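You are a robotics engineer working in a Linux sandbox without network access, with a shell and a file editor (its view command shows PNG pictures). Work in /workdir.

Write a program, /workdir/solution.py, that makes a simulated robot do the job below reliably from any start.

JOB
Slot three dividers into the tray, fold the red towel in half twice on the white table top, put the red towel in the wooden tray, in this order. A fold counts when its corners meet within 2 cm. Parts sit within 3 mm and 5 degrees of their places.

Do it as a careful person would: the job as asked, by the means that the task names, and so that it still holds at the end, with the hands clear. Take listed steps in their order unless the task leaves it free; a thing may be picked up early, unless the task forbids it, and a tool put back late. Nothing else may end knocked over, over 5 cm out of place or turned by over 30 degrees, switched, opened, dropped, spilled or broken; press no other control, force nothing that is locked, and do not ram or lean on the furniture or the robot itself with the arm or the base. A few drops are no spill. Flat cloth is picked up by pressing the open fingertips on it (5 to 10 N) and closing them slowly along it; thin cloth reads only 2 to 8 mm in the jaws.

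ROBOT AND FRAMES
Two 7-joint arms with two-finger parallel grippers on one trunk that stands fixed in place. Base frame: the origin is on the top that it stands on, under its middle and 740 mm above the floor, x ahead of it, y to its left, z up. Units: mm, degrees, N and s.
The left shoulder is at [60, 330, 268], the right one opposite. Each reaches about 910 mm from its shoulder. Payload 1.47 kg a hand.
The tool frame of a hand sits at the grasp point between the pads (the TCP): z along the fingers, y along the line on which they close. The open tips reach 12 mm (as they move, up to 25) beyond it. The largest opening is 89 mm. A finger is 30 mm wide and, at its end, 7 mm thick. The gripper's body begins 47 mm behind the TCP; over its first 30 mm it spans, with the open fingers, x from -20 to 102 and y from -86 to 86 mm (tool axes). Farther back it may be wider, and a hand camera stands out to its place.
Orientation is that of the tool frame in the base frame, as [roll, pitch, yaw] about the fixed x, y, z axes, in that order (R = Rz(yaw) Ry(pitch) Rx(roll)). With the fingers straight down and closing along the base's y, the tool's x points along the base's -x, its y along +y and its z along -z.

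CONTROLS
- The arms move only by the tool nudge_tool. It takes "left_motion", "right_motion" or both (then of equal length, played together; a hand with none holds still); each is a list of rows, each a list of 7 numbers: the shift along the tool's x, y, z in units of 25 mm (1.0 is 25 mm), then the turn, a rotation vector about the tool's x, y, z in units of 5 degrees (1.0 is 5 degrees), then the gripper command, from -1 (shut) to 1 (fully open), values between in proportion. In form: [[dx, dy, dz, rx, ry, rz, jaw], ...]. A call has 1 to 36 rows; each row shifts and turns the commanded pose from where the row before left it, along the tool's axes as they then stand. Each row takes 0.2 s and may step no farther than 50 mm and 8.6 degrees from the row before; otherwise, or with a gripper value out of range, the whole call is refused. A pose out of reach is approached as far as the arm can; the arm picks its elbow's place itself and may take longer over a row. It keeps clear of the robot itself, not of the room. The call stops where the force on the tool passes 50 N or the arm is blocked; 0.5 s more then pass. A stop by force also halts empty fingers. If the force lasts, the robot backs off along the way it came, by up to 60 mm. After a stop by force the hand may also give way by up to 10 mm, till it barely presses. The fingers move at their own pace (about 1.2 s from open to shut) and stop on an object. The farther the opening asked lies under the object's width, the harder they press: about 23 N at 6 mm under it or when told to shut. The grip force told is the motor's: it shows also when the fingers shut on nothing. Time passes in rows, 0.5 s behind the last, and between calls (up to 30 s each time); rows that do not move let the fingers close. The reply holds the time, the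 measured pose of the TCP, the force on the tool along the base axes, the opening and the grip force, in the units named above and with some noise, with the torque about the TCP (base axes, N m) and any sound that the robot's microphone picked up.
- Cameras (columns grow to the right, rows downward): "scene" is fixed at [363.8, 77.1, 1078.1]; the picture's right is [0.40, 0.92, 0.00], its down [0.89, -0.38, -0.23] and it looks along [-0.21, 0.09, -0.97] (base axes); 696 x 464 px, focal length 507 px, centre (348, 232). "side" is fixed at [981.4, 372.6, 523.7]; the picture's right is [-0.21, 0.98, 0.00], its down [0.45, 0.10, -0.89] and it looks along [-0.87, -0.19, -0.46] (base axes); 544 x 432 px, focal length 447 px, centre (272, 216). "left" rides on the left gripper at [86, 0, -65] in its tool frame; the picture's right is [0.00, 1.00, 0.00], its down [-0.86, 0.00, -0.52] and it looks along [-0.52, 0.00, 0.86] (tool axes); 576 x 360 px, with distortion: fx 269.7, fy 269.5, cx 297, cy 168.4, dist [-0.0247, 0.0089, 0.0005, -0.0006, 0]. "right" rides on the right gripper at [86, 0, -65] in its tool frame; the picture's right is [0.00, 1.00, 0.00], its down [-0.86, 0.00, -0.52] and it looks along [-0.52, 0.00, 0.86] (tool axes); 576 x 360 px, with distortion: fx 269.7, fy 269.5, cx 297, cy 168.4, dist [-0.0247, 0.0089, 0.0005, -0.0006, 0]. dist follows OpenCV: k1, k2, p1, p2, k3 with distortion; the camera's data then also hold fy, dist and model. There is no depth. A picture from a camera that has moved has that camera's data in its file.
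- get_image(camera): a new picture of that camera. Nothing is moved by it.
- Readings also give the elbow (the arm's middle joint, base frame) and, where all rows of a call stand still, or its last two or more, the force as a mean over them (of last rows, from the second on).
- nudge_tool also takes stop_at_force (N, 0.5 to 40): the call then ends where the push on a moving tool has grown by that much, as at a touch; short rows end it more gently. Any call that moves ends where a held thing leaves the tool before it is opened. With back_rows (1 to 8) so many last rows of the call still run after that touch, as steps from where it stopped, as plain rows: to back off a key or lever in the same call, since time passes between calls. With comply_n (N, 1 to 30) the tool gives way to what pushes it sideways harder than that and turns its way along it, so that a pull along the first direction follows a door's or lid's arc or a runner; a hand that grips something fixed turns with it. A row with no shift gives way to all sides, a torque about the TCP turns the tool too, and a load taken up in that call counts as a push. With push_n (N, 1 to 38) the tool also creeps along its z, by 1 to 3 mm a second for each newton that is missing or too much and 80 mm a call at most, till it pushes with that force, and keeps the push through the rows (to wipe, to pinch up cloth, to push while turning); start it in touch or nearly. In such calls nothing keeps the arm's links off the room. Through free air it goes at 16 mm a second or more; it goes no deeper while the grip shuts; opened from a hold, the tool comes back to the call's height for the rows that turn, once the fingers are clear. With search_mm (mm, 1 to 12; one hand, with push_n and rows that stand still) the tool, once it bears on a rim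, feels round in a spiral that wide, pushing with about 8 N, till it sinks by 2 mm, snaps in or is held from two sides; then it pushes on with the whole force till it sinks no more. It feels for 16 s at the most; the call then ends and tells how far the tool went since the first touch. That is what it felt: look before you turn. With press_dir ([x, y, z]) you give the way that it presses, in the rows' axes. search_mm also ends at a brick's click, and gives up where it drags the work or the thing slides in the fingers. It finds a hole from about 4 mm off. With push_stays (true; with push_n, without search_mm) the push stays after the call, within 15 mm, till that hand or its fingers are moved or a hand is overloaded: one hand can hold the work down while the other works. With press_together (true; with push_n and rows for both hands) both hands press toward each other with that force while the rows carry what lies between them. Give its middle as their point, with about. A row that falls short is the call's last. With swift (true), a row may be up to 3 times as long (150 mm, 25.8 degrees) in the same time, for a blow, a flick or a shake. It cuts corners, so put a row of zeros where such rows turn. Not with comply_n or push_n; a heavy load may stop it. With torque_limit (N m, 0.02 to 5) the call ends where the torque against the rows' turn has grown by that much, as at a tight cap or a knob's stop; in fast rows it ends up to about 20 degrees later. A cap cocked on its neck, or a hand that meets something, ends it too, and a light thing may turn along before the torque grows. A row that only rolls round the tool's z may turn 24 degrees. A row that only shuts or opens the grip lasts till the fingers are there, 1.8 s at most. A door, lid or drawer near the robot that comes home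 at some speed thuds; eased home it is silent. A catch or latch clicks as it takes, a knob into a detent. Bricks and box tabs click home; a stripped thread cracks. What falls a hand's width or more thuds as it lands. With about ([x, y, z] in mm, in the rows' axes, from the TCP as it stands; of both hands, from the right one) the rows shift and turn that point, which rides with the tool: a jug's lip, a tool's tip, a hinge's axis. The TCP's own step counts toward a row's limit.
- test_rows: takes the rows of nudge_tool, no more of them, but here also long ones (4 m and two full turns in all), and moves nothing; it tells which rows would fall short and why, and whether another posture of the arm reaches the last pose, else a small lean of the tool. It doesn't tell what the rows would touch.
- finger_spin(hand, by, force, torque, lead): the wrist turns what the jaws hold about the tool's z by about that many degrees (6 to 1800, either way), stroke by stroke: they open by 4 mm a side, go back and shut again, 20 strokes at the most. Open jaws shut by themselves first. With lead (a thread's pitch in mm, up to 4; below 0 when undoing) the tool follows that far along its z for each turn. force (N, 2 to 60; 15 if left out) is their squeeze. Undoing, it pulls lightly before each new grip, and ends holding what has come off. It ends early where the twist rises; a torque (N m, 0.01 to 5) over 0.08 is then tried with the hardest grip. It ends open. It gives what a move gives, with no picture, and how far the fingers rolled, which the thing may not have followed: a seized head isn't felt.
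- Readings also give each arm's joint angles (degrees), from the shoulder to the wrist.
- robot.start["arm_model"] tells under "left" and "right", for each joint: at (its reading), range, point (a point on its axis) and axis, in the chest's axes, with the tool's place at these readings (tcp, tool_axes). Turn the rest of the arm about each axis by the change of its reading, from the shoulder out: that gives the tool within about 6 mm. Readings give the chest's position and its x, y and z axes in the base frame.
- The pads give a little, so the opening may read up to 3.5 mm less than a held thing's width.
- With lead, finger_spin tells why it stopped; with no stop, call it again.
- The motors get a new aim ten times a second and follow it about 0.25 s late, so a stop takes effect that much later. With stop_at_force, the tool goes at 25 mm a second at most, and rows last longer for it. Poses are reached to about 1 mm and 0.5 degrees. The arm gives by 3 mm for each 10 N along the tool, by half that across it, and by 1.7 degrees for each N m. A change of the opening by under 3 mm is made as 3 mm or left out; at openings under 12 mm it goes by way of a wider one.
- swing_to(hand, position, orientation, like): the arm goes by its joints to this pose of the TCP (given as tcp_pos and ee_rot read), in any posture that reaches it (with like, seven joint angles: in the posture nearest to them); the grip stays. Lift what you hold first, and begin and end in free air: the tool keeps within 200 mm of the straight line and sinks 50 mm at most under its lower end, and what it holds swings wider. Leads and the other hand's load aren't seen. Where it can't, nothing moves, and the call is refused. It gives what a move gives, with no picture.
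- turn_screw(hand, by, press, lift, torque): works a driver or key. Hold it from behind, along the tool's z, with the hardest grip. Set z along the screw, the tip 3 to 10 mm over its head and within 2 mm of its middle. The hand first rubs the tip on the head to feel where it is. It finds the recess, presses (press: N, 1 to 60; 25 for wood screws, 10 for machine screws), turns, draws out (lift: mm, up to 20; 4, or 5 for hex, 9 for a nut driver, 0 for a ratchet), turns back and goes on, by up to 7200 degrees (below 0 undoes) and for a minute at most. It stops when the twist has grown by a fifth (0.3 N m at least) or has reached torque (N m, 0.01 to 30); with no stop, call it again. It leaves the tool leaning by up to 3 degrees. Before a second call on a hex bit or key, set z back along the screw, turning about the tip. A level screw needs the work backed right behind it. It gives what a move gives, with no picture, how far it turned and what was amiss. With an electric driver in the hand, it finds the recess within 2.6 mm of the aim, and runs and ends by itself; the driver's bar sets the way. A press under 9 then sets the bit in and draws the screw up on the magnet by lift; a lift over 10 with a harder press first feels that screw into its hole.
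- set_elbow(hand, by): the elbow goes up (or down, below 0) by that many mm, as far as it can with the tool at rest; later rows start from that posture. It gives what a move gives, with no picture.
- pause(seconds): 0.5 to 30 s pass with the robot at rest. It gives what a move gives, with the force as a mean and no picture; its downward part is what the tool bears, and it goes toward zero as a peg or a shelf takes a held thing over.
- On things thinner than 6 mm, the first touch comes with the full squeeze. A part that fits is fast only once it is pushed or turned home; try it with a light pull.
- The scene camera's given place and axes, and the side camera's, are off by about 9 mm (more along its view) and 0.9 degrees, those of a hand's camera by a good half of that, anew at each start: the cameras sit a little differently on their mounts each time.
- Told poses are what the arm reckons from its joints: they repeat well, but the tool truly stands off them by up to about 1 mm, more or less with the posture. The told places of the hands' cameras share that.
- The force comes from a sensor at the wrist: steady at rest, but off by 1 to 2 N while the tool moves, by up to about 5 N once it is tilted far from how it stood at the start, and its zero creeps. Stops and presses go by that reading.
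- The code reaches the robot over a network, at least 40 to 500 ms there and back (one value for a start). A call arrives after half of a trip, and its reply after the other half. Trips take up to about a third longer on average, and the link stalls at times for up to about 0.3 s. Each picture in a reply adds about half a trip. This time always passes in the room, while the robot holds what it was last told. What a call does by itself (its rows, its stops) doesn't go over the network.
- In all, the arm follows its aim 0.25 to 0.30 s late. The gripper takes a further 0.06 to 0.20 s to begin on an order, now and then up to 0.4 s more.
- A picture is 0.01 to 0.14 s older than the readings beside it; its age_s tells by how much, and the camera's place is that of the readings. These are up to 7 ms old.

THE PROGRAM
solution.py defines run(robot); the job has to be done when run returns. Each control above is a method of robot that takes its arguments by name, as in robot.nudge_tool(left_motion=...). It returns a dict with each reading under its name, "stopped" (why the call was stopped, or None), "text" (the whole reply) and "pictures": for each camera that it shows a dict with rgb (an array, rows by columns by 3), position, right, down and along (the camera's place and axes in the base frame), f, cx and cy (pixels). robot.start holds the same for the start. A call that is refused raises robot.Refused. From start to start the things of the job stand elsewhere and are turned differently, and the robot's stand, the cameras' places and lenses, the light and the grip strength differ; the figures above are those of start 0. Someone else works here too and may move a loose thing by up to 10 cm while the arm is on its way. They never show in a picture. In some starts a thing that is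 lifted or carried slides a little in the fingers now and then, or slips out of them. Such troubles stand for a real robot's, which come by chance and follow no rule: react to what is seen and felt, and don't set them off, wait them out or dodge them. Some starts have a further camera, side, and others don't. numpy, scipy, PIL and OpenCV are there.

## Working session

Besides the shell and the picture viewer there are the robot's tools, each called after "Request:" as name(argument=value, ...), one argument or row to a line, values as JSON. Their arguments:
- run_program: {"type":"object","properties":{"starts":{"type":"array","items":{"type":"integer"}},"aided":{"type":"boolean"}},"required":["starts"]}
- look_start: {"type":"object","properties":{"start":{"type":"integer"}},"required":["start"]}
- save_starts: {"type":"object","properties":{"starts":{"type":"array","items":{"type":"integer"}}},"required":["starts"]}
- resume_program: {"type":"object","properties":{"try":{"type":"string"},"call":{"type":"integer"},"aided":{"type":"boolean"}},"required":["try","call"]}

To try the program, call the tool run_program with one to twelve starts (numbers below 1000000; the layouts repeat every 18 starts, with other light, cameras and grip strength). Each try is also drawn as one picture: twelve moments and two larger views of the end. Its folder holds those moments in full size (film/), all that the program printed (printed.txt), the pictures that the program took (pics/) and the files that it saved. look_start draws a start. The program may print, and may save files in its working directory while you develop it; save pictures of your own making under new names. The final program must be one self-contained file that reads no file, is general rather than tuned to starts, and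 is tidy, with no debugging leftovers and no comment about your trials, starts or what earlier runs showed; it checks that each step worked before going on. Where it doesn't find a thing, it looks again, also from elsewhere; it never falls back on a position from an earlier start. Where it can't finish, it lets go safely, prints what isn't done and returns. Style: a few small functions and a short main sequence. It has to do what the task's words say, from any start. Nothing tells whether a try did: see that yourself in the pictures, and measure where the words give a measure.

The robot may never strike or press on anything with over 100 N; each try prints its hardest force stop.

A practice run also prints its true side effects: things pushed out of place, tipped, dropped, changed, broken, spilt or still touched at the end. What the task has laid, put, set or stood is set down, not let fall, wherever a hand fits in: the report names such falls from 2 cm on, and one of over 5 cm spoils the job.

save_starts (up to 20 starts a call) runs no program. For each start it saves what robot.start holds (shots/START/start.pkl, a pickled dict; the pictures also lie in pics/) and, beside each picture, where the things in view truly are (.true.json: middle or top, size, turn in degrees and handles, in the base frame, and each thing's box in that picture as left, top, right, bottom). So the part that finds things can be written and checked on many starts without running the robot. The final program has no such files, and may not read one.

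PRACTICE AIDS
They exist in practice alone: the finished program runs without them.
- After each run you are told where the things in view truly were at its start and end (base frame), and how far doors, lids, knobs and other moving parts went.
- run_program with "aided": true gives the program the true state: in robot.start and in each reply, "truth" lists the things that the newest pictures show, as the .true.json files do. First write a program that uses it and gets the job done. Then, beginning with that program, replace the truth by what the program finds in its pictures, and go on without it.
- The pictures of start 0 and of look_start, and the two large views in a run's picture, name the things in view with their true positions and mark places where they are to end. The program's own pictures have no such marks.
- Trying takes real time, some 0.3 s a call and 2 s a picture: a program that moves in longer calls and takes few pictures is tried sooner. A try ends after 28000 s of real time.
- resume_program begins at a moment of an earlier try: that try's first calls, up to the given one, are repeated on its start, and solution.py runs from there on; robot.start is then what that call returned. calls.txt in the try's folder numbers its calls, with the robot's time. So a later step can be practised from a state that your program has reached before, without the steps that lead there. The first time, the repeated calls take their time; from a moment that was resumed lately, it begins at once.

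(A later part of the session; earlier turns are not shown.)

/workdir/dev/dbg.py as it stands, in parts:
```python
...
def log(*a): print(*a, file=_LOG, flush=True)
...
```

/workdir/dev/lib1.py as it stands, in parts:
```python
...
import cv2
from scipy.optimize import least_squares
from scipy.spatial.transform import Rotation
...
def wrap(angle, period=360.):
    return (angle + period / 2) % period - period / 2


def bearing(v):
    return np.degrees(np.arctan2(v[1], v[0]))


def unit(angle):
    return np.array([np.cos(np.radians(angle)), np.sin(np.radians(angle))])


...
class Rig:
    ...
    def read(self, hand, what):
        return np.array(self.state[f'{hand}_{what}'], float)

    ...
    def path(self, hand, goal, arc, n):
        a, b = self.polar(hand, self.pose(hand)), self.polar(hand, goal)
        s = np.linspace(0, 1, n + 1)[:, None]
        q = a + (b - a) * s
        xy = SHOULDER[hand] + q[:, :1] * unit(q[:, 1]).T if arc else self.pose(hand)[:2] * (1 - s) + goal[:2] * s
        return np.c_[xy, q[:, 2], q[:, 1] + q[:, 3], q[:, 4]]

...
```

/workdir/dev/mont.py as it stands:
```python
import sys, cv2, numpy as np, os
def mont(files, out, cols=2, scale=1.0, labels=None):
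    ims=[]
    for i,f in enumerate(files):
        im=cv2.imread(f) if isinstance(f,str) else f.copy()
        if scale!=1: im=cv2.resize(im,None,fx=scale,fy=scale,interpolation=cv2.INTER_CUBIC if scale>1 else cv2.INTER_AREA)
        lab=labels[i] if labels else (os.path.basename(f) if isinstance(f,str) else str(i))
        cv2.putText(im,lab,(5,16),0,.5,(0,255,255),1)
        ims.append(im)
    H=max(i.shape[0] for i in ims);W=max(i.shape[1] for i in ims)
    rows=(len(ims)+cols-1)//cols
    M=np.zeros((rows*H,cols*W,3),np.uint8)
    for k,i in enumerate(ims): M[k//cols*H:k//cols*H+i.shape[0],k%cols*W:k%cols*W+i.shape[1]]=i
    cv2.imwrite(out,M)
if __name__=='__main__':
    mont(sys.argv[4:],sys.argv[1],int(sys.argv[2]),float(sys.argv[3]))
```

```bash
cd /workdir; cat > dev/vis1.py <<'E'

# ---------------------------------------------------------------- towel vision
LONG, SHORT, CHECK, STRIPE = 430., 320., 45., 10.5
MARGINS = {0: (40, 30), 1: (40, 20), 2: (30, 20), 3: (30, 30)}   # corner: first stripe along its long and short edge


def project(pic, points):
    Y = (points - np.array(pic['position'])) @ np.array([pic['right'], pic['down'], pic['along']]).T
    depth = np.maximum(Y[..., 2], 1e-3)
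    x, y = Y[..., 0] / depth, Y[..., 1] / depth
    k1, k2, p1, p2, _ = pic['dist']
    r2 = np.minimum(x * x + y * y, 4)
    g = 1 + r2 * (k1 + r2 * k2)
    return np.stack([pic['f'] * (x * g + 2 * p1 * x * y + p2 * (r2 + 2 * x * x)) + pic['cx'],
                     pic['fy'] * (y * g + p1 * (r2 + 2 * y * y) + 2 * p2 * x * y) + pic['cy']], -1)


def sample(pic, image, xy, z=2.):
    uv = project(pic, np.concatenate([xy, np.full(xy.shape[:-1] + (1,), z)], -1)).astype(np.float32)
    return cv2.remap(image, uv[..., 0], uv[..., 1], cv2.INTER_LINEAR, borderValue=np.nan)


def chroma(pic):
    """Per pixel: log brightness, redness and yellowness, all zero on the white table."""
    L = np.log(cv2.GaussianBlur(pic['rgb'].astype(np.float32), (0, 0), .7) + 4)
    light, red, yellow = L.mean(2), L[..., 0] - L[..., 1], L[..., 1] - L[..., 2]
    white = light > np.percentile(light, 80)
    return [c - np.median(c[white]) for c in (light, red, yellow)]


def grid(xs, ys):
    return np.stack(np.meshgrid(xs, ys, indexing='ij'), -1).astype(float)


def towel_outline(pic):
    _, red, yellow = chroma(pic)
    xy = grid(np.arange(-50, 700, 1.5), np.arange(-700, 700, 1.5))
    mask = (sample(pic, red - yellow, xy) > .4).astype(np.uint8)
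    mask = cv2.morphologyEx(mask, cv2.MORPH_CLOSE, cv2.getStructuringElement(cv2.MORPH_ELLIPSE, (13, 13)))
    contours = [c for c in cv2.findContours(mask, cv2.RETR_EXTERNAL, cv2.CHAIN_APPROX_NONE)[0] if cv2.contourArea(c) > 400]
    if contours:
        c = max(contours, key=cv2.contourArea)[:, 0]
        return xy[c[:, 1], c[:, 0]]


def plaid(u, v, margins):
    """Redness (0 to 1) of the towel at u, v from a corner along its long and short edge."""
    def clear(s, first):
        return 1 - .75 * np.clip((STRIPE / 2 - np.abs(wrap(s - first, CHECK))) / 3 + .5, 0, 1)
    return np.clip(np.minimum(u, v) / 3 + .5, 0, 1) * clear(u, margins[0]) * clear(v, margins[1])


def tips(outline, arm=16):
    """Convex points of an outline as (point, inward bearing, opening angle)."""
    a, b = np.roll(outline, arm, 0) - outline, np.roll(outline, -arm, 0) - outline
    turn = np.sign(cv2.contourArea(outline.astype(np.float32), True))
    angle = (turn * (bearing(a.T) - bearing(b.T))) % 360
    keep = (angle == minimum_filter1d(angle, arm + 5, mode='wrap')) & (angle < 140)
    return [(outline[i], wrap(bearing(b[i]) + turn * angle[i] / 2), angle[i]) for i in np.flatnonzero(keep)]


def corners(pic, outline, size=62):
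    """Best match of a flat towel corner at each tip of the outline."""
    _, red, yellow = chroma(pic)
    local = grid(np.arange(-8, size, 2.), np.arange(-8, size, 2.))
    local = local[local.sum(2) < 1.45 * size][None]
    found = []
    for point, inward, angle in tips(outline):
        def seen(q):
            return sample(pic, red - yellow / 2, point + q[:2] + local @ np.array([unit(q[2] - 45), unit(q[2] + 45)]))[0]

        def miss(q, model):
            s = np.nan_to_num(seen(q), nan=-1)
            return s / np.clip(np.percentile(s, 85), .5, 1.1) - model

        fits = []
        for name, margins in MARGINS.items():
            for hand in (1, -1)[:1 + (name != 3)]:
                model = plaid(*local[0].T[::hand], margins)
                start = min(([dx, dy, inward + turn] for dx in (-3, 3) for dy in (-3, 3) for turn in (-12, 0, 12)),
                            key=lambda q: np.sum(miss(np.array(q), model) ** 2))
                fit = least_squares(lambda d: miss(start + 10 * (d - 1), model), np.ones(3), diff_step=.05, max_nfev=12)
                q = start + 10 * (fit.x - 1)
                fits.append(dict(error=np.sqrt(np.mean(fit.fun ** 2)), name=name, face=hand, point=point + q[:2], inward=q[2]))
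        found.append(min(fits, key=lambda f: f['error']))
    return found
E
sed -i 's/^from scipy.optimize/from scipy.ndimage import minimum_filter1d\nfrom scipy.optimize/' dev/lib1.py
cat > dev/tc.py <<'E'
import sys,time,glob,pickle; sys.path.insert(0,'/workdir/dev')
exec(open('/workdir/dev/lib1.py').read()+open('/workdir/dev/vis1.py').read())
import geo
for f in sorted(sum([glob.glob('/workdir/runs/'+a) for a in sys.argv[1:]],[])):
    s=pickle.load(open(f,'rb')); cam=list(s['pictures'])[0]; p=s['pictures'][cam]
    if cam=='scene': continue
    T=[t for t in s.get('truth',[]) if t['name']=='red towel']
    if not T: continue
    C=np.array(T[0]['own_corners']); t=time.time(); o=towel_outline(p)
    if o is None: continue
    out=[]
    for c in sorted(corners(p,o),key=lambda c:c['error']):
        d=np.linalg.norm(C[:,:2]-c['point'],axis=1); j=d.argmin()
        if c['error']<.27 or (d[j]<14 and C[j,2]<10): out.append('%.2f #%d%s (%d:%dmm)'%(c['error'],c['name'],'+-'[c['face']<0],j,d[j]))
    print(f.split('/')[-2][:14],f.split('_')[-1][:-4],'%.1fs'%(time.time()-t),*out,sep=' | ')
E
python3 dev/tc.py '006*/snap_003*' '01[0-5]*/snap*laid*' '01*/snap*end*' '01*/snap*flat*' '011*/snap*'
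```

```text
006_start0 | towel | 1.1s | 0.31 #3+ (3:4mm) | 0.31 #3+ (3:4mm) | 0.37 #2+ (1:4mm) | 0.42 #0+ (0:11mm)
006_start1 | towel | 1.0s | 0.23 #0+ (2:20mm) | 0.26 #3+ (3:12mm)
006_start10 | towel | 1.1s | 0.24 #3+ (2:20mm) | 0.63 #2- (0:6mm)
006_start13 | towel | 1.3s | 0.36 #2- (2:13mm) | 0.42 #3+ (0:5mm) | 0.42 #3+ (0:5mm)
006_start16 | towel | 1.5s | 0.21 #3+ (3:2mm) | 0.37 #3+ (1:12mm)
006_start17 | towel | 1.0s | 0.38 #0- (1:12mm)
006_start2 | towel | 1.1s
006_start3 | towel | 0.8s | 0.22 #2+ (3:23mm) | 0.25 #3+ (2:23mm) | 0.27 #2+ (2:30mm) | 0.45 #1- (0:13mm)
006_start4 | towel | 0.9s | 0.32 #2- (3:2mm)
006_start6 | towel | 1.5s | 0.30 #1+ (1:2mm) | 0.40 #3+ (3:11mm)
006_start8 | towel | 1.1s | 0.20 #3+ (2:17mm) | 0.36 #0+ (1:5mm)
006_start9 | towel | 1.9s | 0.42 #0- (2:4mm)
010_start12 | laid0 | 1.0s | 0.18 #3+ (3:7mm) | 0.22 #0- (3:63mm) | 0.23 #0+ (2:36mm) | 0.25 #2- (3:95mm) | 0.25 #2- (3:95mm)
010_start12 | laid1 | 1.6s | 0.33 #0+ (0:3mm)
010_start12 | diaglaid | 1.1s | 0.19 #1+ (1:7mm)
010_start13 | laid0 | 1.7s | 0.23 #0+ (2:70mm) | 0.27 #2- (1:101mm)
010_start13 | laid1 | 0.8s | 0.33 #0+ (0:10mm)
010_start13 | diaglaid | 0.6s
010_start17 | laid0 | 0.5s
010_start17 | laid1 | 1.0s | 0.27 #2+ (2:1mm) | 0.41 #1+ (0:12mm)
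010_start17 | diaglaid | 0.7s | 0.26 #1+ (3:73mm)
010_start4 | laid0 | 0.4s | 0.10 #3+ (3:7mm)
010_start4 | laid1 | 1.6s | 0.17 #1- (1:54mm) | 0.27 #2+ (0:47mm) | 0.27 #2+ (0:48mm)
010_start4 | diaglaid | 1.1s | 0.14 #1- (1:35mm) | 0.22 #1+ (2:79mm) | 0.24 #3+ (2:54mm) | 0.25 #3+ (3:5mm) | 0.26 #0- (2:86mm) | 0.35 #0+ (1:13mm)
010_start6 | laid0 | 0.8s | 0.24 #2- (2:40mm)
010_start6 | laid1 | 1.2s | 0.26 #0+ (0:85mm)
010_start6 | diaglaid | 1.0s | 0.24 #0- (3:67mm) | 0.26 #0- (3:48mm) | 0.27 #0+ (0:83mm)
011_start4 | a | 1.4s | 0.12 #3+ (3:6mm) | 0.25 #0- (1:21mm) | 0.26 #1+ (2:122mm)
011_start4 | b | 1.4s
012_start1 | laid0 | 1.4s | 0.26 #0+ (3:73mm)
012_start1 | laid1 | 1.4s | 0.24 #1- (2:29mm) | 0.26 #0- (1:28mm)
012_start1 | laid2 | 1.0s | 0.24 #3+ (0:34mm)
012_start12 | laid0 | 1.2s | 0.20 #1- (1:45mm) | 0.25 #0- (1:68mm) | 0.32 #2+ (2:7mm)
012_start12 | laid1 | 1.1s
012_start12 | laid2 | 1.5s | 0.19 #1+ (0:153mm) | 0.33 #2- (1:6mm)
012_start16 | laid0 | 0.9s | 0.27 #0+ (1:50mm) | 0.28 #2+ (2:1mm) | 0.42 #2- (1:1mm)
012_start16 | end | 1.5s | 0.09 #0+ (0:4mm) | 0.20 #3+ (3:121mm) | 0.26 #0+ (2:85mm) | 0.26 #0+ (2:85mm) | 0.26 #0+ (2:85mm)
012_start3 | laid0 | 1.0s | 0.26 #3+ (2:21mm) | 0.30 #1+ (1:8mm)
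012_start3 | laid1 | 1.2s | 0.16 #3+ (3:12mm)
012_start3 | laid2 | 1.3s | 0.37 #2+ (0:13mm)
012_start4 | laid0 | 1.1s | 0.20 #1+ (1:132mm) | 0.21 #0- (1:6mm) | 0.24 #0+ (0:60mm) | 0.26 #0- (0:4mm)
012_start6 | laid0 | 1.8s | 0.19 #1- (3:50mm) | 0.19 #1- (3:51mm) | 0.23 #2+ (2:117mm) | 0.26 #2+ (3:21mm) | 0.27 #0- (3:72mm)
012_start6 | end | 0.8s | 0.23 #1- (1:166mm) | 0.24 #3+ (2:129mm) | 0.25 #0- (0:6mm) | 0.31 #2- (1:4mm)
012_start9 | laid0 | 0.9s
015_start16 | flat | 0.7s | 0.12 #1- (1:39mm) | 0.15 #0+ (3:29mm)
015_start16 | flat | 0.8s | 0.09 #2+ (2:0mm) | 0.12 #1- (1:37mm) | 0.13 #0- (3:25mm) | 0.13 #0- (3:25mm) | 0.16 #0+ (3:25mm)
```

```bash
cd /workdir; ls; ls dev; cat dev/lib1.py
```

```text
dev
pics
runs
shots
solution.py
start0
view
dbg.py
e1.py
e10.py
e11.py
e12.py
e13.py
e14.py
e2.py
e3.py
e4.py
e5.py
e6.py
e7.py
e8.py
e9.py
geo.py
l7.py
last.sh
lib0.py
lib1.py
mont.py
ov.py
sv.py
tc.py
vis0.py
vis1.py
import numpy as np
import cv2
from scipy.ndimage import minimum_filter1d
from scipy.optimize import least_squares
from scipy.spatial.transform import Rotation

HANDS = ('left', 'right')
SHOULDER = {'left': np.array([60., 330.]), 'right': np.array([60., -330.])}
OPEN = 89.


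def wrap(angle, period=360.):
    return (angle + period / 2) % period - period / 2


def bearing(v):
    return np.degrees(np.arctan2(v[1], v[0]))


def unit(angle):
    return np.array([np.cos(np.radians(angle)), np.sin(np.radians(angle))])


def attitude(heading, pitch=0.):
    """Tool axes: fingers down, camera side toward `heading`, fingers swung to that side by `pitch`."""
    return Rotation.from_euler('ZXY', [heading, 180, pitch], degrees=True).as_matrix()


def lean(hand, point):
    """Outward tilt of the tool for points that an upright tool doesn't reach."""
    v = point[:2] - SHOULDER[hand]
    beyond = max(0., np.hypot(np.hypot(*v) - 76, point[2] - 22) - 625)
    within = max(0., 290 - np.hypot(*v)) * np.clip((point[2] - 40) / 120, 0, 1)
    return Rotation.from_rotvec(np.r_[unit(bearing(v) - 90), 0] * (.28 * beyond - .2 * within), degrees=True).as_matrix()


def tool_axes(hand, pose):
    return lean(hand, pose) @ attitude(*pose[3:])


class Rig:
    def __init__(self, robot):
        self.robot, self.state = robot, robot.start
        self.jaw = {hand: OPEN for hand in HANDS}

    def call(self, name, **args):
        reply = getattr(self.robot, name)(**args)
        if 't' in reply:
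            self.state = reply
        return reply

    def read(self, hand, what):
        return np.array(self.state[f'{hand}_{what}'], float)

    def axes(self, hand):
        return Rotation.from_euler('xyz', self.read(hand, 'ee_rot'), degrees=True).as_matrix()

    def pose(self, hand):
        """[x, y, z, heading, pitch]"""
        R = lean(hand, self.read(hand, 'tcp_pos')).T @ self.axes(hand)
        heading = bearing(R[:, 1]) + 90
        return np.r_[self.read(hand, 'tcp_pos'), heading, np.degrees(np.arctan2(R[:2, 2] @ unit(heading), -R[2, 2]))]

    def polar(self, hand, pose):
        v = pose[:2] - SHOULDER[hand]
        return np.array([np.hypot(*v), bearing(v), pose[2], wrap(pose[3] - bearing(v)), pose[4]])

    def path(self, hand, goal, arc, n):
        a, b = self.polar(hand, self.pose(hand)), self.polar(hand, goal)
        s = np.linspace(0, 1, n + 1)[:, None]
        q = a + (b - a) * s
        xy = SHOULDER[hand] + q[:, :1] * unit(q[:, 1]).T if arc else self.pose(hand)[:2] * (1 - s) + goal[:2] * s
        return np.c_[xy, q[:, 2], q[:, 1] + q[:, 3], q[:, 4]]

    def follow(self, paths, jaws=None, **options):
        rows = {}
        for hand, path in paths.items():
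            p, R = self.read(hand, 'tcp_pos'), self.axes(hand)
            rows[hand] = []
            for i, pose in enumerate(path):
                Q = tool_axes(hand, pose)
                turn = Rotation.from_matrix(R.T @ Q).as_rotvec(degrees=True)
                jaw = self.jaw[hand] if jaws is None else jaws[hand][i]
                rows[hand].append(np.r_[R.T @ (pose[:3] - p) / 25, turn / 5, 2 * jaw / OPEN - 1].tolist())
                p, R = pose[:3], Q
        for i in range(0, len(path), 36):
            reply = self.call('nudge_tool', **{f'{hand}_motion': r[i:i + 36] for hand, r in rows.items()}, **options)
            if reply['stopped']:
                break
        return reply['stopped']

    def move(self, goals, step=45., arc=False, **options):
        goals = {hand: np.array(goal, float) for hand, goal in goals.items()}
        n = 1
        for hand, goal in goals.items():
            path = self.path(hand, goal, arc, 20)
            turns = Rotation.from_matrix([tool_axes(hand, pose) for pose in path])
            n = max(n, 20 * np.linalg.norm(np.diff(path[:, :3], axis=0), axis=1).max() / step,
                    20 * np.degrees((turns[:-1].inv() * turns[1:]).magnitude()).max() / 7.5)
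        return self.follow({hand: self.path(hand, goal, arc, int(np.ceil(n)))[1:] for hand, goal in goals.items()}, **options)

    def posture(self, hand, pose):
        """Joint angles for a pose, with the elbow in the upright plane through the shoulder."""
        model = self.robot.start['arm_model'][hand]
        points, axes = np.array(model['point']), np.array(model['axis'])
        target = pose[:3] - self.robot.start['chest position']

        def miss(free):
            turns = Rotation.from_rotvec(axes * (np.insert(free, 2, 0) - model['at'])[:, None], degrees=True).as_matrix()
            p, R = np.array(model['tcp']), np.array(model['tool_axes']).T
            for point, turn in zip(points[::-1], turns[::-1]):
                p, R = point + turn @ (p - point), turn @ R
            return np.r_[p - target, 100 * (R - tool_axes(hand, pose)).ravel()]

        sign = -axes[0, 2]
        _, azimuth, _, twist, _ = self.polar(hand, pose)
        return np.insert(least_squares(miss, [-sign * azimuth, -10, 130, 0, 60, sign * twist]).x, 2, 0)

    def swing(self, hand, goal):
        goal = np.array(goal, float)
        sweep = abs(self.polar(hand, goal)[1] - self.polar(hand, self.pose(hand))[1])
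        for pose in self.path(hand, goal, True, int(sweep // 70) + 1)[1:]:
            angles = Rotation.from_matrix(tool_axes(hand, pose)).as_euler('xyz', degrees=True)
            stopped = self.call('swing_to', hand=hand, position=pose[:3].tolist(), orientation=angles.tolist(),
                                like=self.posture(hand, pose).tolist())['stopped']
            if stopped:
                return stopped

    def grip(self, openings, rows=1, **options):
        motions = {}
        for hand, opening in openings.items():
            steps = np.linspace(self.jaw[hand], opening, rows + 1)[1:]
            motions[f'{hand}_motion'] = [[0.] * 6 + [float(2 * s / OPEN - 1)] for s in steps]
            self.jaw[hand] = opening
        return self.call('nudge_tool', **motions, **options)['stopped']

    def view_pose(self, hand, spot, height, twist=0., pitch=20.):
        """Pose that puts the camera `height` above `spot`."""
        heading = bearing(np.array(spot[:2]) - SHOULDER[hand]) + twist
        return np.r_[np.r_[spot[:2], height] - attitude(heading, pitch) @ [86, 0, -65], heading, pitch]
```

```bash
cd /workdir; cat dev/dbg.py; echo ------; cat dev/vis0.py; echo ------; cat dev/vis1.py
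```

```text
import pickle, json, time
np.set_printoptions(precision=1, suppress=True, linewidth=200)
_LOG = open('log.txt', 'w'); _N = [0]
def log(*a): print(*a, file=_LOG, flush=True)
def snap(rig, cam, tag=''):
    r = rig.call('get_image', camera=cam); _N[0] += 1
    pickle.dump({**rig.state, **r}, open(f'snap_{_N[0]:03d}_{cam}_{tag}.pkl', 'wb'))
    return r['pictures'][cam]
def show(rig, tag=''):
    log(tag, 't', rig.state['t'], *[f"| {h} {rig.pose(h)} F{rig.state[h+'_wrist_force']} w{rig.state[h+'_gripper_width']} q{[int(v) for v in rig.state[h+'_joint angles']]}" for h in HANDS], (rig.state['stopped'] or '')[:90])
def things(rig, name): return [t for t in rig.state.get('truth', []) if t['name'] == name]
def tw(rig, tag=''):
    t = things(rig, 'red towel')
    log(tag, 't', rig.state['t'], t and (np.array(t[0]['own_corners']).astype(int).tolist(), t[0]['lies_open'], t[0]['top_z']))

def fixstart(robot):
    import os
    if 'arm_model' not in robot.start:
        robot.start['arm_model'] = pickle.load(open('/workdir/shots/0/start.pkl', 'rb'))['arm_model']
_call = Rig.call
def _logged(self, name, **args):
    r = _call(self, name, **args)
    for h in HANDS:
        if h + '_elbow' in r and r[h + '_elbow'][0] < -150: log('ELBOW', name, h, r[h + '_elbow'], [int(v) for v in r[h + '_joint angles']])
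    if r.get('stopped') and 'as was asked' not in r['stopped']: log('STOP', r.get('t'), r['stopped'][:150])
    return r
Rig.call = _logged
def truth(g, tag):
    snap(g, 'scene', tag); tw(g, tag); return np.array(things(g, 'red towel')[0]['own_corners'])
------

def project(pic, points):
    Y = (points - np.array(pic['position'])) @ np.array([pic['right'], pic['down'], pic['along']]).T
    depth = np.maximum(Y[..., 2], 1e-3)
    x, y = Y[..., 0] / depth, Y[..., 1] / depth
    k1, k2, p1, p2, _ = pic.get('dist', np.zeros(5))
    r2 = np.minimum(x * x + y * y, 4)
    g = 1 + r2 * (k1 + r2 * k2)
    return np.stack([pic['f'] * (x * g + 2 * p1 * x * y + p2 * (r2 + 2 * x * x)) + pic['cx'],
                     pic.get('fy', pic['f']) * (y * g + p1 * (r2 + 2 * y * y) + 2 * p2 * x * y) + pic['cy']], -1)


X0, Y0 = -50, -600
def plan_view(pic, z=2.):
    grid = np.stack(np.broadcast_arrays(np.arange(X0, 700.)[:, None], np.arange(Y0, 600.)[None], np.array(z)), -1)
    uv = project(pic, grid).astype(np.float32)
    return cv2.remap(pic['rgb'], uv[..., 0], uv[..., 1], cv2.INTER_LINEAR)


def towel_outline(pic):
    im = plan_view(pic)
    L = np.log(cv2.GaussianBlur(im, (0, 0), 1.) + 8.)
    red, yel = L[..., 0] - L[..., 1], L[..., 1] - L[..., 2]
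    bright = L.sum(2) > np.percentile(L.sum(2)[im.sum(2) > 0], 60)
    red, yel = red - np.median(red[bright]), yel - np.median(yel[bright])
    mask = (red - yel > .35).astype(np.uint8)
    mask = cv2.morphologyEx(mask, cv2.MORPH_CLOSE, cv2.getStructuringElement(cv2.MORPH_ELLIPSE, (19, 19)))
    c = max(cv2.findContours(mask, cv2.RETR_EXTERNAL, cv2.CHAIN_APPROX_NONE)[0], key=cv2.contourArea)
    return c[:, 0, ::-1] + np.array([X0, Y0], float)


def tip_of(outline, point, reach=35):
    near = outline[np.linalg.norm(outline - point, axis=1) < reach]
    return point, bearing(near.mean(0) - point)


def heading_for(hand, xy, closing):
    azimuth = bearing(xy - SHOULDER[hand])
    return azimuth + wrap(closing + 90 - azimuth, 180)


def pinch(g, hand, xy, closing, span=36, force=6):
    heading = heading_for(hand, xy, closing)
    g.jaw[hand] = span
    g.swing(hand, [*xy, 130, heading, 0])
    g.move({hand: [*xy, 34, heading, 0]}, step=25)
    g.move({hand: [*xy, 16, heading, 0]}, step=3, stop_at_force=4); show(g, 'touch')
    if g.grip({hand: 0}, 12, push_n=force):
        g.grip({hand: 0}, 3, push_n=force)
    show(g, 'pinched')
    return g.read(hand, 'gripper_width')


def release(g, hand):
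    g.grip({hand: 40})
    p = g.pose(hand); p[2] += 80
    g.move({hand: p})


def park(g, hand):
    g.swing(hand, g.view_pose(hand, SHOULDER[hand] + [340, 0], 520, 0, 10))


def sil_corners(o, arm=22):
    from scipy.ndimage import gaussian_filter1d, minimum_filter1d
    d = np.r_[0, np.cumsum(np.linalg.norm(np.diff(o, axis=0), axis=1))]
    s = np.arange(0, d[-1]); o = np.c_[np.interp(s, d, o[:, 0]), np.interp(s, d, o[:, 1])]
    a, b = np.roll(o, arm, 0) - o, np.roll(o, -arm, 0) - o
    sign = np.sign(np.sum(o[:, 0] * np.roll(o[:, 1], -1) - o[:, 1] * np.roll(o[:, 0], -1)))
    ang = np.degrees(np.arctan2(sign * (b[:, 0] * a[:, 1] - b[:, 1] * a[:, 0]), (a * b).sum(1))) % 360
    keep = (ang == minimum_filter1d(ang, 31, mode='wrap')) & (ang < 125)
    return [(o[i], bearing(a[i] / np.linalg.norm(a[i]) + b[i] / np.linalg.norm(b[i])), ang[i]) for i in np.flatnonzero(keep)]
------

# ---------------------------------------------------------------- towel vision
LONG, SHORT, CHECK, STRIPE = 430., 320., 45., 10.5
MARGINS = {0: (40, 30), 1: (40, 20), 2: (30, 20), 3: (30, 30)}   # corner: first stripe along its long and short edge


def project(pic, points):
    Y = (points - np.array(pic['position'])) @ np.array([pic['right'], pic['down'], pic['along']]).T
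    depth = np.maximum(Y[..., 2], 1e-3)
    x, y = Y[..., 0] / depth, Y[..., 1] / depth
    k1, k2, p1, p2, _ = pic['dist']
    r2 = np.minimum(x * x + y * y, 4)
    g = 1 + r2 * (k1 + r2 * k2)
    return np.stack([pic['f'] * (x * g + 2 * p1 * x * y + p2 * (r2 + 2 * x * x)) + pic['cx'],
                     pic['fy'] * (y * g + p1 * (r2 + 2 * y * y) + 2 * p2 * x * y) + pic['cy']], -1)


def sample(pic, image, xy, z=2.):
    uv = project(pic, np.concatenate([xy, np.full(xy.shape[:-1] + (1,), z)], -1)).astype(np.float32)
    return cv2.remap(image, uv[..., 0], uv[..., 1], cv2.INTER_LINEAR, borderValue=np.nan)


def chroma(pic):
    """Per pixel: log brightness, redness and yellowness, all zero on the white table."""
    L = np.log(cv2.GaussianBlur(pic['rgb'].astype(np.float32), (0, 0), .7) + 4)
    light, red, yellow = L.mean(2), L[..., 0] - L[..., 1], L[..., 1] - L[..., 2]
    white = light > np.percentile(light, 80)
    return [c - np.median(c[white]) for c in (light, red, yellow)]


def grid(xs, ys):
    return np.stack(np.meshgrid(xs, ys, indexing='ij'), -1).astype(float)


def towel_outline(pic):
    _, red, yellow = chroma(pic)
    xy = grid(np.arange(-50, 700, 1.5), np.arange(-700, 700, 1.5))
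    mask = (sample(pic, red - yellow, xy) > .4).astype(np.uint8)
    mask = cv2.morphologyEx(mask, cv2.MORPH_CLOSE, cv2.getStructuringElement(cv2.MORPH_ELLIPSE, (13, 13)))
    contours = [c for c in cv2.findContours(mask, cv2.RETR_EXTERNAL, cv2.CHAIN_APPROX_NONE)[0] if cv2.contourArea(c) > 400]
    if contours:
        c = max(contours, key=cv2.contourArea)[:, 0]
        return xy[c[:, 1], c[:, 0]]


def plaid(u, v, margins):
    """Redness (0 to 1) of the towel at u, v from a corner along its long and short edge."""
    def clear(s, first):
        return 1 - .75 * np.clip((STRIPE / 2 - np.abs(wrap(s - first, CHECK))) / 3 + .5, 0, 1)
    return np.clip(np.minimum(u, v) / 3 + .5, 0, 1) * clear(u, margins[0]) * clear(v, margins[1])


def tips(outline, arm=16):
    """Convex points of an outline as (point, inward bearing, opening angle)."""
    a, b = np.roll(outline, arm, 0) - outline, np.roll(outline, -arm, 0) - outline
    turn = np.sign(cv2.contourArea(outline.astype(np.float32), True))
    angle = (turn * (bearing(a.T) - bearing(b.T))) % 360
    keep = (angle == minimum_filter1d(angle, arm + 5, mode='wrap')) & (angle < 140)
    return [(outline[i], wrap(bearing(b[i]) + turn * angle[i] / 2), angle[i]) for i in np.flatnonzero(keep)]


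def corners(pic, outline, size=62):
    """Best match of a flat towel corner at each tip of the outline."""
    _, red, yellow = chroma(pic)
    local = grid(np.arange(-8, size, 2.), np.arange(-8, size, 2.))
    local = local[local.sum(2) < 1.45 * size][None]
    found = []
    for point, inward, angle in tips(outline):
        def seen(q):
            return sample(pic, red - yellow / 2, point + q[:2] + local @ np.array([unit(q[2] - 45), unit(q[2] + 45)]))[0]

        def miss(q, model):
            s = np.nan_to_num(seen(q), nan=-1)
            return s / np.clip(np.percentile(s, 85), .5, 1.1) - model

        fits = []
        for name, margins in MARGINS.items():
            for hand in (1, -1)[:1 + (name != 3)]:
                model = plaid(*local[0].T[::hand], margins)
                start = min(([dx, dy, inward + turn] for dx in (-3, 3) for dy in (-3, 3) for turn in (-12, 0, 12)),
                            key=lambda q: np.sum(miss(np.array(q), model) ** 2))
                fit = least_squares(lambda d: miss(start + 10 * (d - 1), model), np.ones(3), diff_step=.05, max_nfev=12)
                q = start + 10 * (fit.x - 1)
                fits.append(dict(error=np.sqrt(np.mean(fit.fun ** 2)), name=name, face=hand, point=point + q[:2], inward=q[2]))
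        found.append(min(fits, key=lambda f: f['error']))
    return found
```

```bash
cd /workdir; for f in e10 e12 e13 e14; do echo "--- $f"; cat dev/$f.py; done; cat dev/sv.py dev/ov.py dev/last.sh; ls runs | tail -30
```

```text
--- e10
def run(robot):
    g = Rig(robot)
    sg = np.sign([t for t in things(g, 'wooden tray') if 'centre' in t][0]['centre'][1])
    near, far = HANDS if sg > 0 else HANDS[::-1]
    other = lambda h: HANDS[h == 'left']
    side = {'left': 1, 'right': -1}
    for h in HANDS: park(g, h)
    def truth(tag):
        snap(g, 'scene', tag); tw(g, tag); return np.array(things(g, 'red towel')[0]['own_corners'])
    def look(hand, spot, tag, height=430):
        g.grip({hand: OPEN}); g.swing(hand, g.view_pose(hand, spot, height, 0, 25))
        pic = snap(g, hand, tag); tw(g, tag)
        o = towel_outline(pic); C = np.array(things(g, 'red towel')[0]['own_corners']); vis = {}
        S = sil_corners(o)
        for p, inward, ang in S:
            j = np.linalg.norm(C[:, :2] - p, axis=1).argmin()
            if np.linalg.norm(C[j, :2] - p) < 17 and C[j, 2] < 8 and 70 < ang < 110: vis[j] = (C[j, :2], inward)
        log('visible', vis)
        return o, S, vis
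    def reach(h, p): return 225 < np.linalg.norm(p - SHOULDER[h]) < 700 and np.linalg.norm(p - SHOULDER[other(h)]) > 190 and np.linalg.norm(p) > 150
    def away(h):
        g.swing(h, [*(SHOULDER[h] + 380 * unit(25 * side[h])), 380, 25 * side[h], 0])
    def hang_and_lay(h, tag):
        p = g.pose(h); p[2] = 300; g.move({h: p}, step=30)
        a = np.array([330, sg * (10 if h == near else 330.)]); d = np.array([0, side[h]])
        hd = heading_for(h, a, 90)
        g.move({h: [*a, 560, hd, 0]}, step=25, arc=True); g.call('pause', seconds=2.5); show(g, 'hang')
        C = truth(tag + 'hang'); top = 560 - C[:, 2].min()
        g.move({h: [*a, top + 5, hd, 0]}, step=20)
        path = [np.r_[a + d * s, top + 5 - np.interp(s, [0, 110, 400], [0, 30, 300]), hd, 0] for s in np.arange(15, 401, 15)]
        g.follow({h: path}); show(g, 'laid')
        return a + d * 200
    o, S, vis = look(far, [230, sg * 120], 'heap')
    park(g, far)
    opts = [(1000, j, h, p, i) for j, (p, i) in vis.items() for h in HANDS if reach(h, p + 22 * unit(i))]
    opts += [(np.linalg.norm(p - o.mean(0)), None, h, p, i) for p, i, _ in S for h in HANDS if reach(h, p + 22 * unit(i))]
    _, held, P, p, i = max(opts, key=lambda t: t[0] + (t[2] == near))
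    log('first', held, P)
    pinch(g, P, p + 25 * unit(i), i)
    for k in range(3):
        Q = other(P); away(Q)
        spot = hang_and_lay(P, f'l{k}')
        o, S, vis = look(Q, spot, f'laid{k}', 400)
        opts = [(1000 + (held is not None and (j - held) % 2), j, p, i) for j, (p, i) in vis.items() if reach(Q, p + 22 * unit(i))]
        opts += [(-p[1] * side[P], None, p, i) for p, i, _ in S if reach(Q, p + 22 * unit(i))]
        _, j, p, i = max(opts, key=lambda t: t[0])
        log('second', j)
        w = pinch(g, Q, p + 25 * unit(i), i)
        if w < .8: return
        if held is not None and j is not None: break
        q = g.pose(P); q[2] = 120; g.move({P: q}); release(g, P)
        P, held = Q, j
    else: return
    mid = sg * 190.
    def both(x, half, z, **o):
        return g.move({h: [x, mid + half * side[h], z, heading_for(h, np.array([330, mid + half * side[h]]), 0), 0] for h in HANDS}, **o)
    q = g.pose(Q); q[2] = 200; g.move({Q: q}, step=25)
    both(400, 120, 440, step=25); show(g, 'up')
    both(400, 270, 440, step=5, stop_at_force=2.5); show(g, 'stretched'); C = truth('two')
    half = abs(g.pose('left')[1] - g.pose('right')[1]) / 2 - 6; log('span', held, j, 2 * half + 12)
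    x0, x1 = (200, 560) if sg < 0 else (260, 440)
    both(x0 + 60, half, 440, step=20); g.call('pause', seconds=2); C = truth('two')
    top = 440 - C[:, 2].min()
    both(x0 + 60, half, top + 5, step=20)
    both(x0 + 160, half, top - 30, step=15)
    both(x1, half, 40, step=15); show(g, 'down')
    for h in HANDS: release(g, h)
    park(g, near)
    look(far, [(x0 + x1) / 2, sg * 190], 'end', 480)
--- e12
def run(robot):
    g = Rig(robot); fixstart(robot)
    g.jaw = {'left': 0, 'right': 0}; sg = -1; side = {'left': 1, 'right': -1}
    def truth(tag):
        snap(g, 'scene', tag); tw(g, tag); return np.array(things(g, 'red towel')[0]['own_corners'])
    mid = sg * 220.; half = 174
    def both(x, half, z, **o):
        return g.move({h: [x, mid + half * side[h], z, 0, 0] for h in HANDS}, **o)
    both(500, half, 380, step=25); both(500, half, 310, step=25); truth('a')
    both(420, half, 260, step=20); truth('a')
    both(300, half, 130, step=20); truth('a')
    for h in HANDS: snap(g, h, 'half')
    both(240, half, 34, step=15); truth('a'); show(g)
    g.grip({h: 50 for h in HANDS}); truth('open')
    both(240, half, 120, step=25); truth('up'); show(g)
    park(g, 'right')
    g.grip({'left': OPEN}); g.swing('left', g.view_pose('left', [370, -200], 420, 0, 25)); snap(g, 'left', 'flat'); tw(g)
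    park(g, 'left')
    g.grip({'right': OPEN}); g.swing('right', g.view_pose('right', [390, -220], 380, 0, 22)); snap(g, 'right', 'flat'); tw(g)
    park(g, 'right')
--- e13
def run(robot):
    g = Rig(robot); fixstart(robot)
    g.jaw = {'left': 0, 'right': 0}
    def stroke(h, a, b, z, tag, **o):
        a, b = np.array(a, float), np.array(b, float); hd = heading_for(h, a, bearing(b - a))
        g.swing(h, [*a, 110, hd, 0]); g.move({h: [*a, z + 3, hd, 0]}, step=25); g.move({h: [*a, z, hd, 0]}); snap(g, h, tag)
        g.move({h: [*b, z, hd, 0]}, step=10, **o); show(g, tag); truth(g, tag)
        g.move({h: [*b, 110, hd, 0]}); truth(g, tag)
    def look(tag):
        g.swing('left', g.view_pose('left', [350, -220], 430, 0, 25)); snap(g, 'left', tag); park(g, 'left')
    stroke('right', [280, -365], [200, -440], 29, 's3'); park(g, 'right')
    stroke('left', [290, -140], [190, -20], 29, 's0'); look('hover')
    g.swing('right', [370, -290, 100, 0, 0]); g.move({'right': [370, -290, 32, 0, 0]}); g.move({'right': [370, -290, 15, 0, 0]}, step=3, stop_at_force=6); show(g, 'pin')
    stroke('left', [290, -140], [190, -20], 27, 's0p', push_n=2)
    stroke('left', [370, -70], [470, 30], 27, 's1p', push_n=2)
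    g.move({'right': [370, -290, 120, 0, 0]}); park(g, 'right'); look('pressed')
--- e14
def run(robot):
    g = Rig(robot); fixstart(robot)
    g.jaw = {'left': 0, 'right': 0}; sg = -1; side = {'left': 1, 'right': -1}
    mid = sg * 200.; half = 172
    def at(x, z): return {h: np.array([x, mid + half * side[h], z, 0, 0.]) for h in HANDS}
    def fling(tag, pts, pre=2):
        g.move(at(300, 380), step=30); g.move(at(*pts[0]), step=30); g.call('pause', seconds=pre); truth(g, 'hang')
        t = g.state['t']
        g.follow({h: [at(*p)[h] for p in pts[1:]] for h in HANDS}, swift=True); log('dt', g.state['t'] - t); show(g); truth(g, tag)
        for h in HANDS: snap(g, h, tag)
    fling('f1', [(280, 350), (370, 350), (460, 350), (390, 280), (310, 170), (270, 100)])
    fling('f2', [(420, 350), (350, 350), (280, 350), (360, 350), (440, 350), (380, 280), (310, 170), (270, 100)])
    fling('f3', [(280, 350), (400, 360), (500, 350), (400, 250), (290, 150), (270, 100)])
# montage of snaps of a run: sv.py run [cols] [pattern]
import sys; sys.path.insert(0,'/workdir/dev')
from geo import *; from mont import mont
runs=sorted(glob.glob('/workdir/runs/'+sys.argv[1])); cols=int(sys.argv[2]); pats=sys.argv[3].split(',') if len(sys.argv)>3 else ['']
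sc=float(sys.argv[4]) if len(sys.argv)>4 else 1
ims=[];labs=[]
for r in runs:
  for f in sorted(glob.glob(r+'/snap_*')):
    if not any(p in f.split('/')[-1] for p in pats): continue
    s=pickle.load(open(f,'rb')); cam=list(s['pictures'])[0]; p=s['pictures'][cam]
    im=p['rgb'][:,:,::-1].copy()
    im=np.clip(im*(200/np.percentile(im,90)),0,255).astype(np.uint8)
    if cam=='scene': im=cv2.resize(im,None,fx=.78,fy=.78,interpolation=cv2.INTER_AREA)
    for t in s.get('truth',[]):
        if t['name']=='red towel':
            for i,k in enumerate(t['own_corners']):
                u,v=(proj(p,k)*(.78 if cam=='scene' else 1)).astype(int); cv2.circle(im,(int(u),int(v)),4,(0,255,0),1); cv2.putText(im,str(i),(int(u)+5,int(v)),0,.5,(255,0,0),1)
    ims.append(im); labs.append(r.split('_')[-1]+' '+f.split('/')[-1][5:-4])
mont(ims,'/workdir/view/a.png',cols,sc,labs)
# ortho views of snaps: ov.py runglob cols pats size res
import sys; sys.path.insert(0,'/workdir/dev')
from geo import *; from mont import mont
runs=sorted(glob.glob('/workdir/runs/'+sys.argv[1])); cols=int(sys.argv[2]); pats=sys.argv[3].split(',')
S=int(sys.argv[4]) if len(sys.argv)>4 else 560; res=float(sys.argv[5]) if len(sys.argv)>5 else 1.
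ims=[];labs=[]
for r in runs:
  for f in sorted(glob.glob(r+'/snap_*')):
    if not any(p in f.split('/')[-1] for p in pats): continue
    s=pickle.load(open(f,'rb')); cam=list(s['pictures'])[0]; p=s['pictures'][cam]
    T=[t for t in s.get('truth',[]) if t['name']=='red towel']
    if T: k=np.array(T[0]['corners']); c=(k.min(0)+k.max(0))/2
    else:
        L=np.log(p['rgb']+8.); m=np.argwhere(L[...,0]-2*L[...,1]+L[...,2]>.5)
        c=hit(p,np.median(m,0)[::-1] if len(m) else [288,180],0)[0]
    x0,y0=c[0]-S/2,c[1]-S/2
    im=ortho(p,x0,x0+S,y0,y0+S,2,res)
    im=np.clip(im*(210/np.percentile(p['rgb'],90)),0,255).astype(np.uint8)
    if T:
        for i,k in enumerate(T[0]['own_corners']):
            q=hit(p,proj(p,k),2)[0]; u,v=int((q[1]-y0)/res),int((q[0]-x0)/res)
            cv2.circle(im,(u,v),3,(0,255,0),1); cv2.putText(im,str(i),(u+5,v),0,.5,(255,0,0),1)
    ims.append(im); labs.append(r.split('_')[-1]+' '+f.split('/')[-1][5:-4]+' @%d,%d'%(c[0],c[1]))
mont(ims,'/workdir/view/a.png',cols,1,labs)
#!/bin/bash
# usage: last.sh [n] -> prints and montages the n-th last run
cd /workdir; R=$(ls -d runs/* | tail -${1:-1} | head -1); echo $R; date; [ -z "$3" ] && cut -c1-330 $R/printed.txt | grep -v '^STOP stopped in row'
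python3 dev/mont.py view/a.png ${2:-3} ${4:-1} $(ls $R/pics/*.png | grep -v 000_)
007_start13
007_start14
007_start16
007_start17
007_start2
007_start3
007_start7
007_start8
008_start14
009_start14
010_start1
010_start12
010_start13
010_start17
010_start4
010_start6
011_start4
012_start1
012_start12
012_start13
012_start16
012_start3
012_start4
012_start6
012_start9
013_start16
014_start16
015_start16
016_start16
017_start16
```

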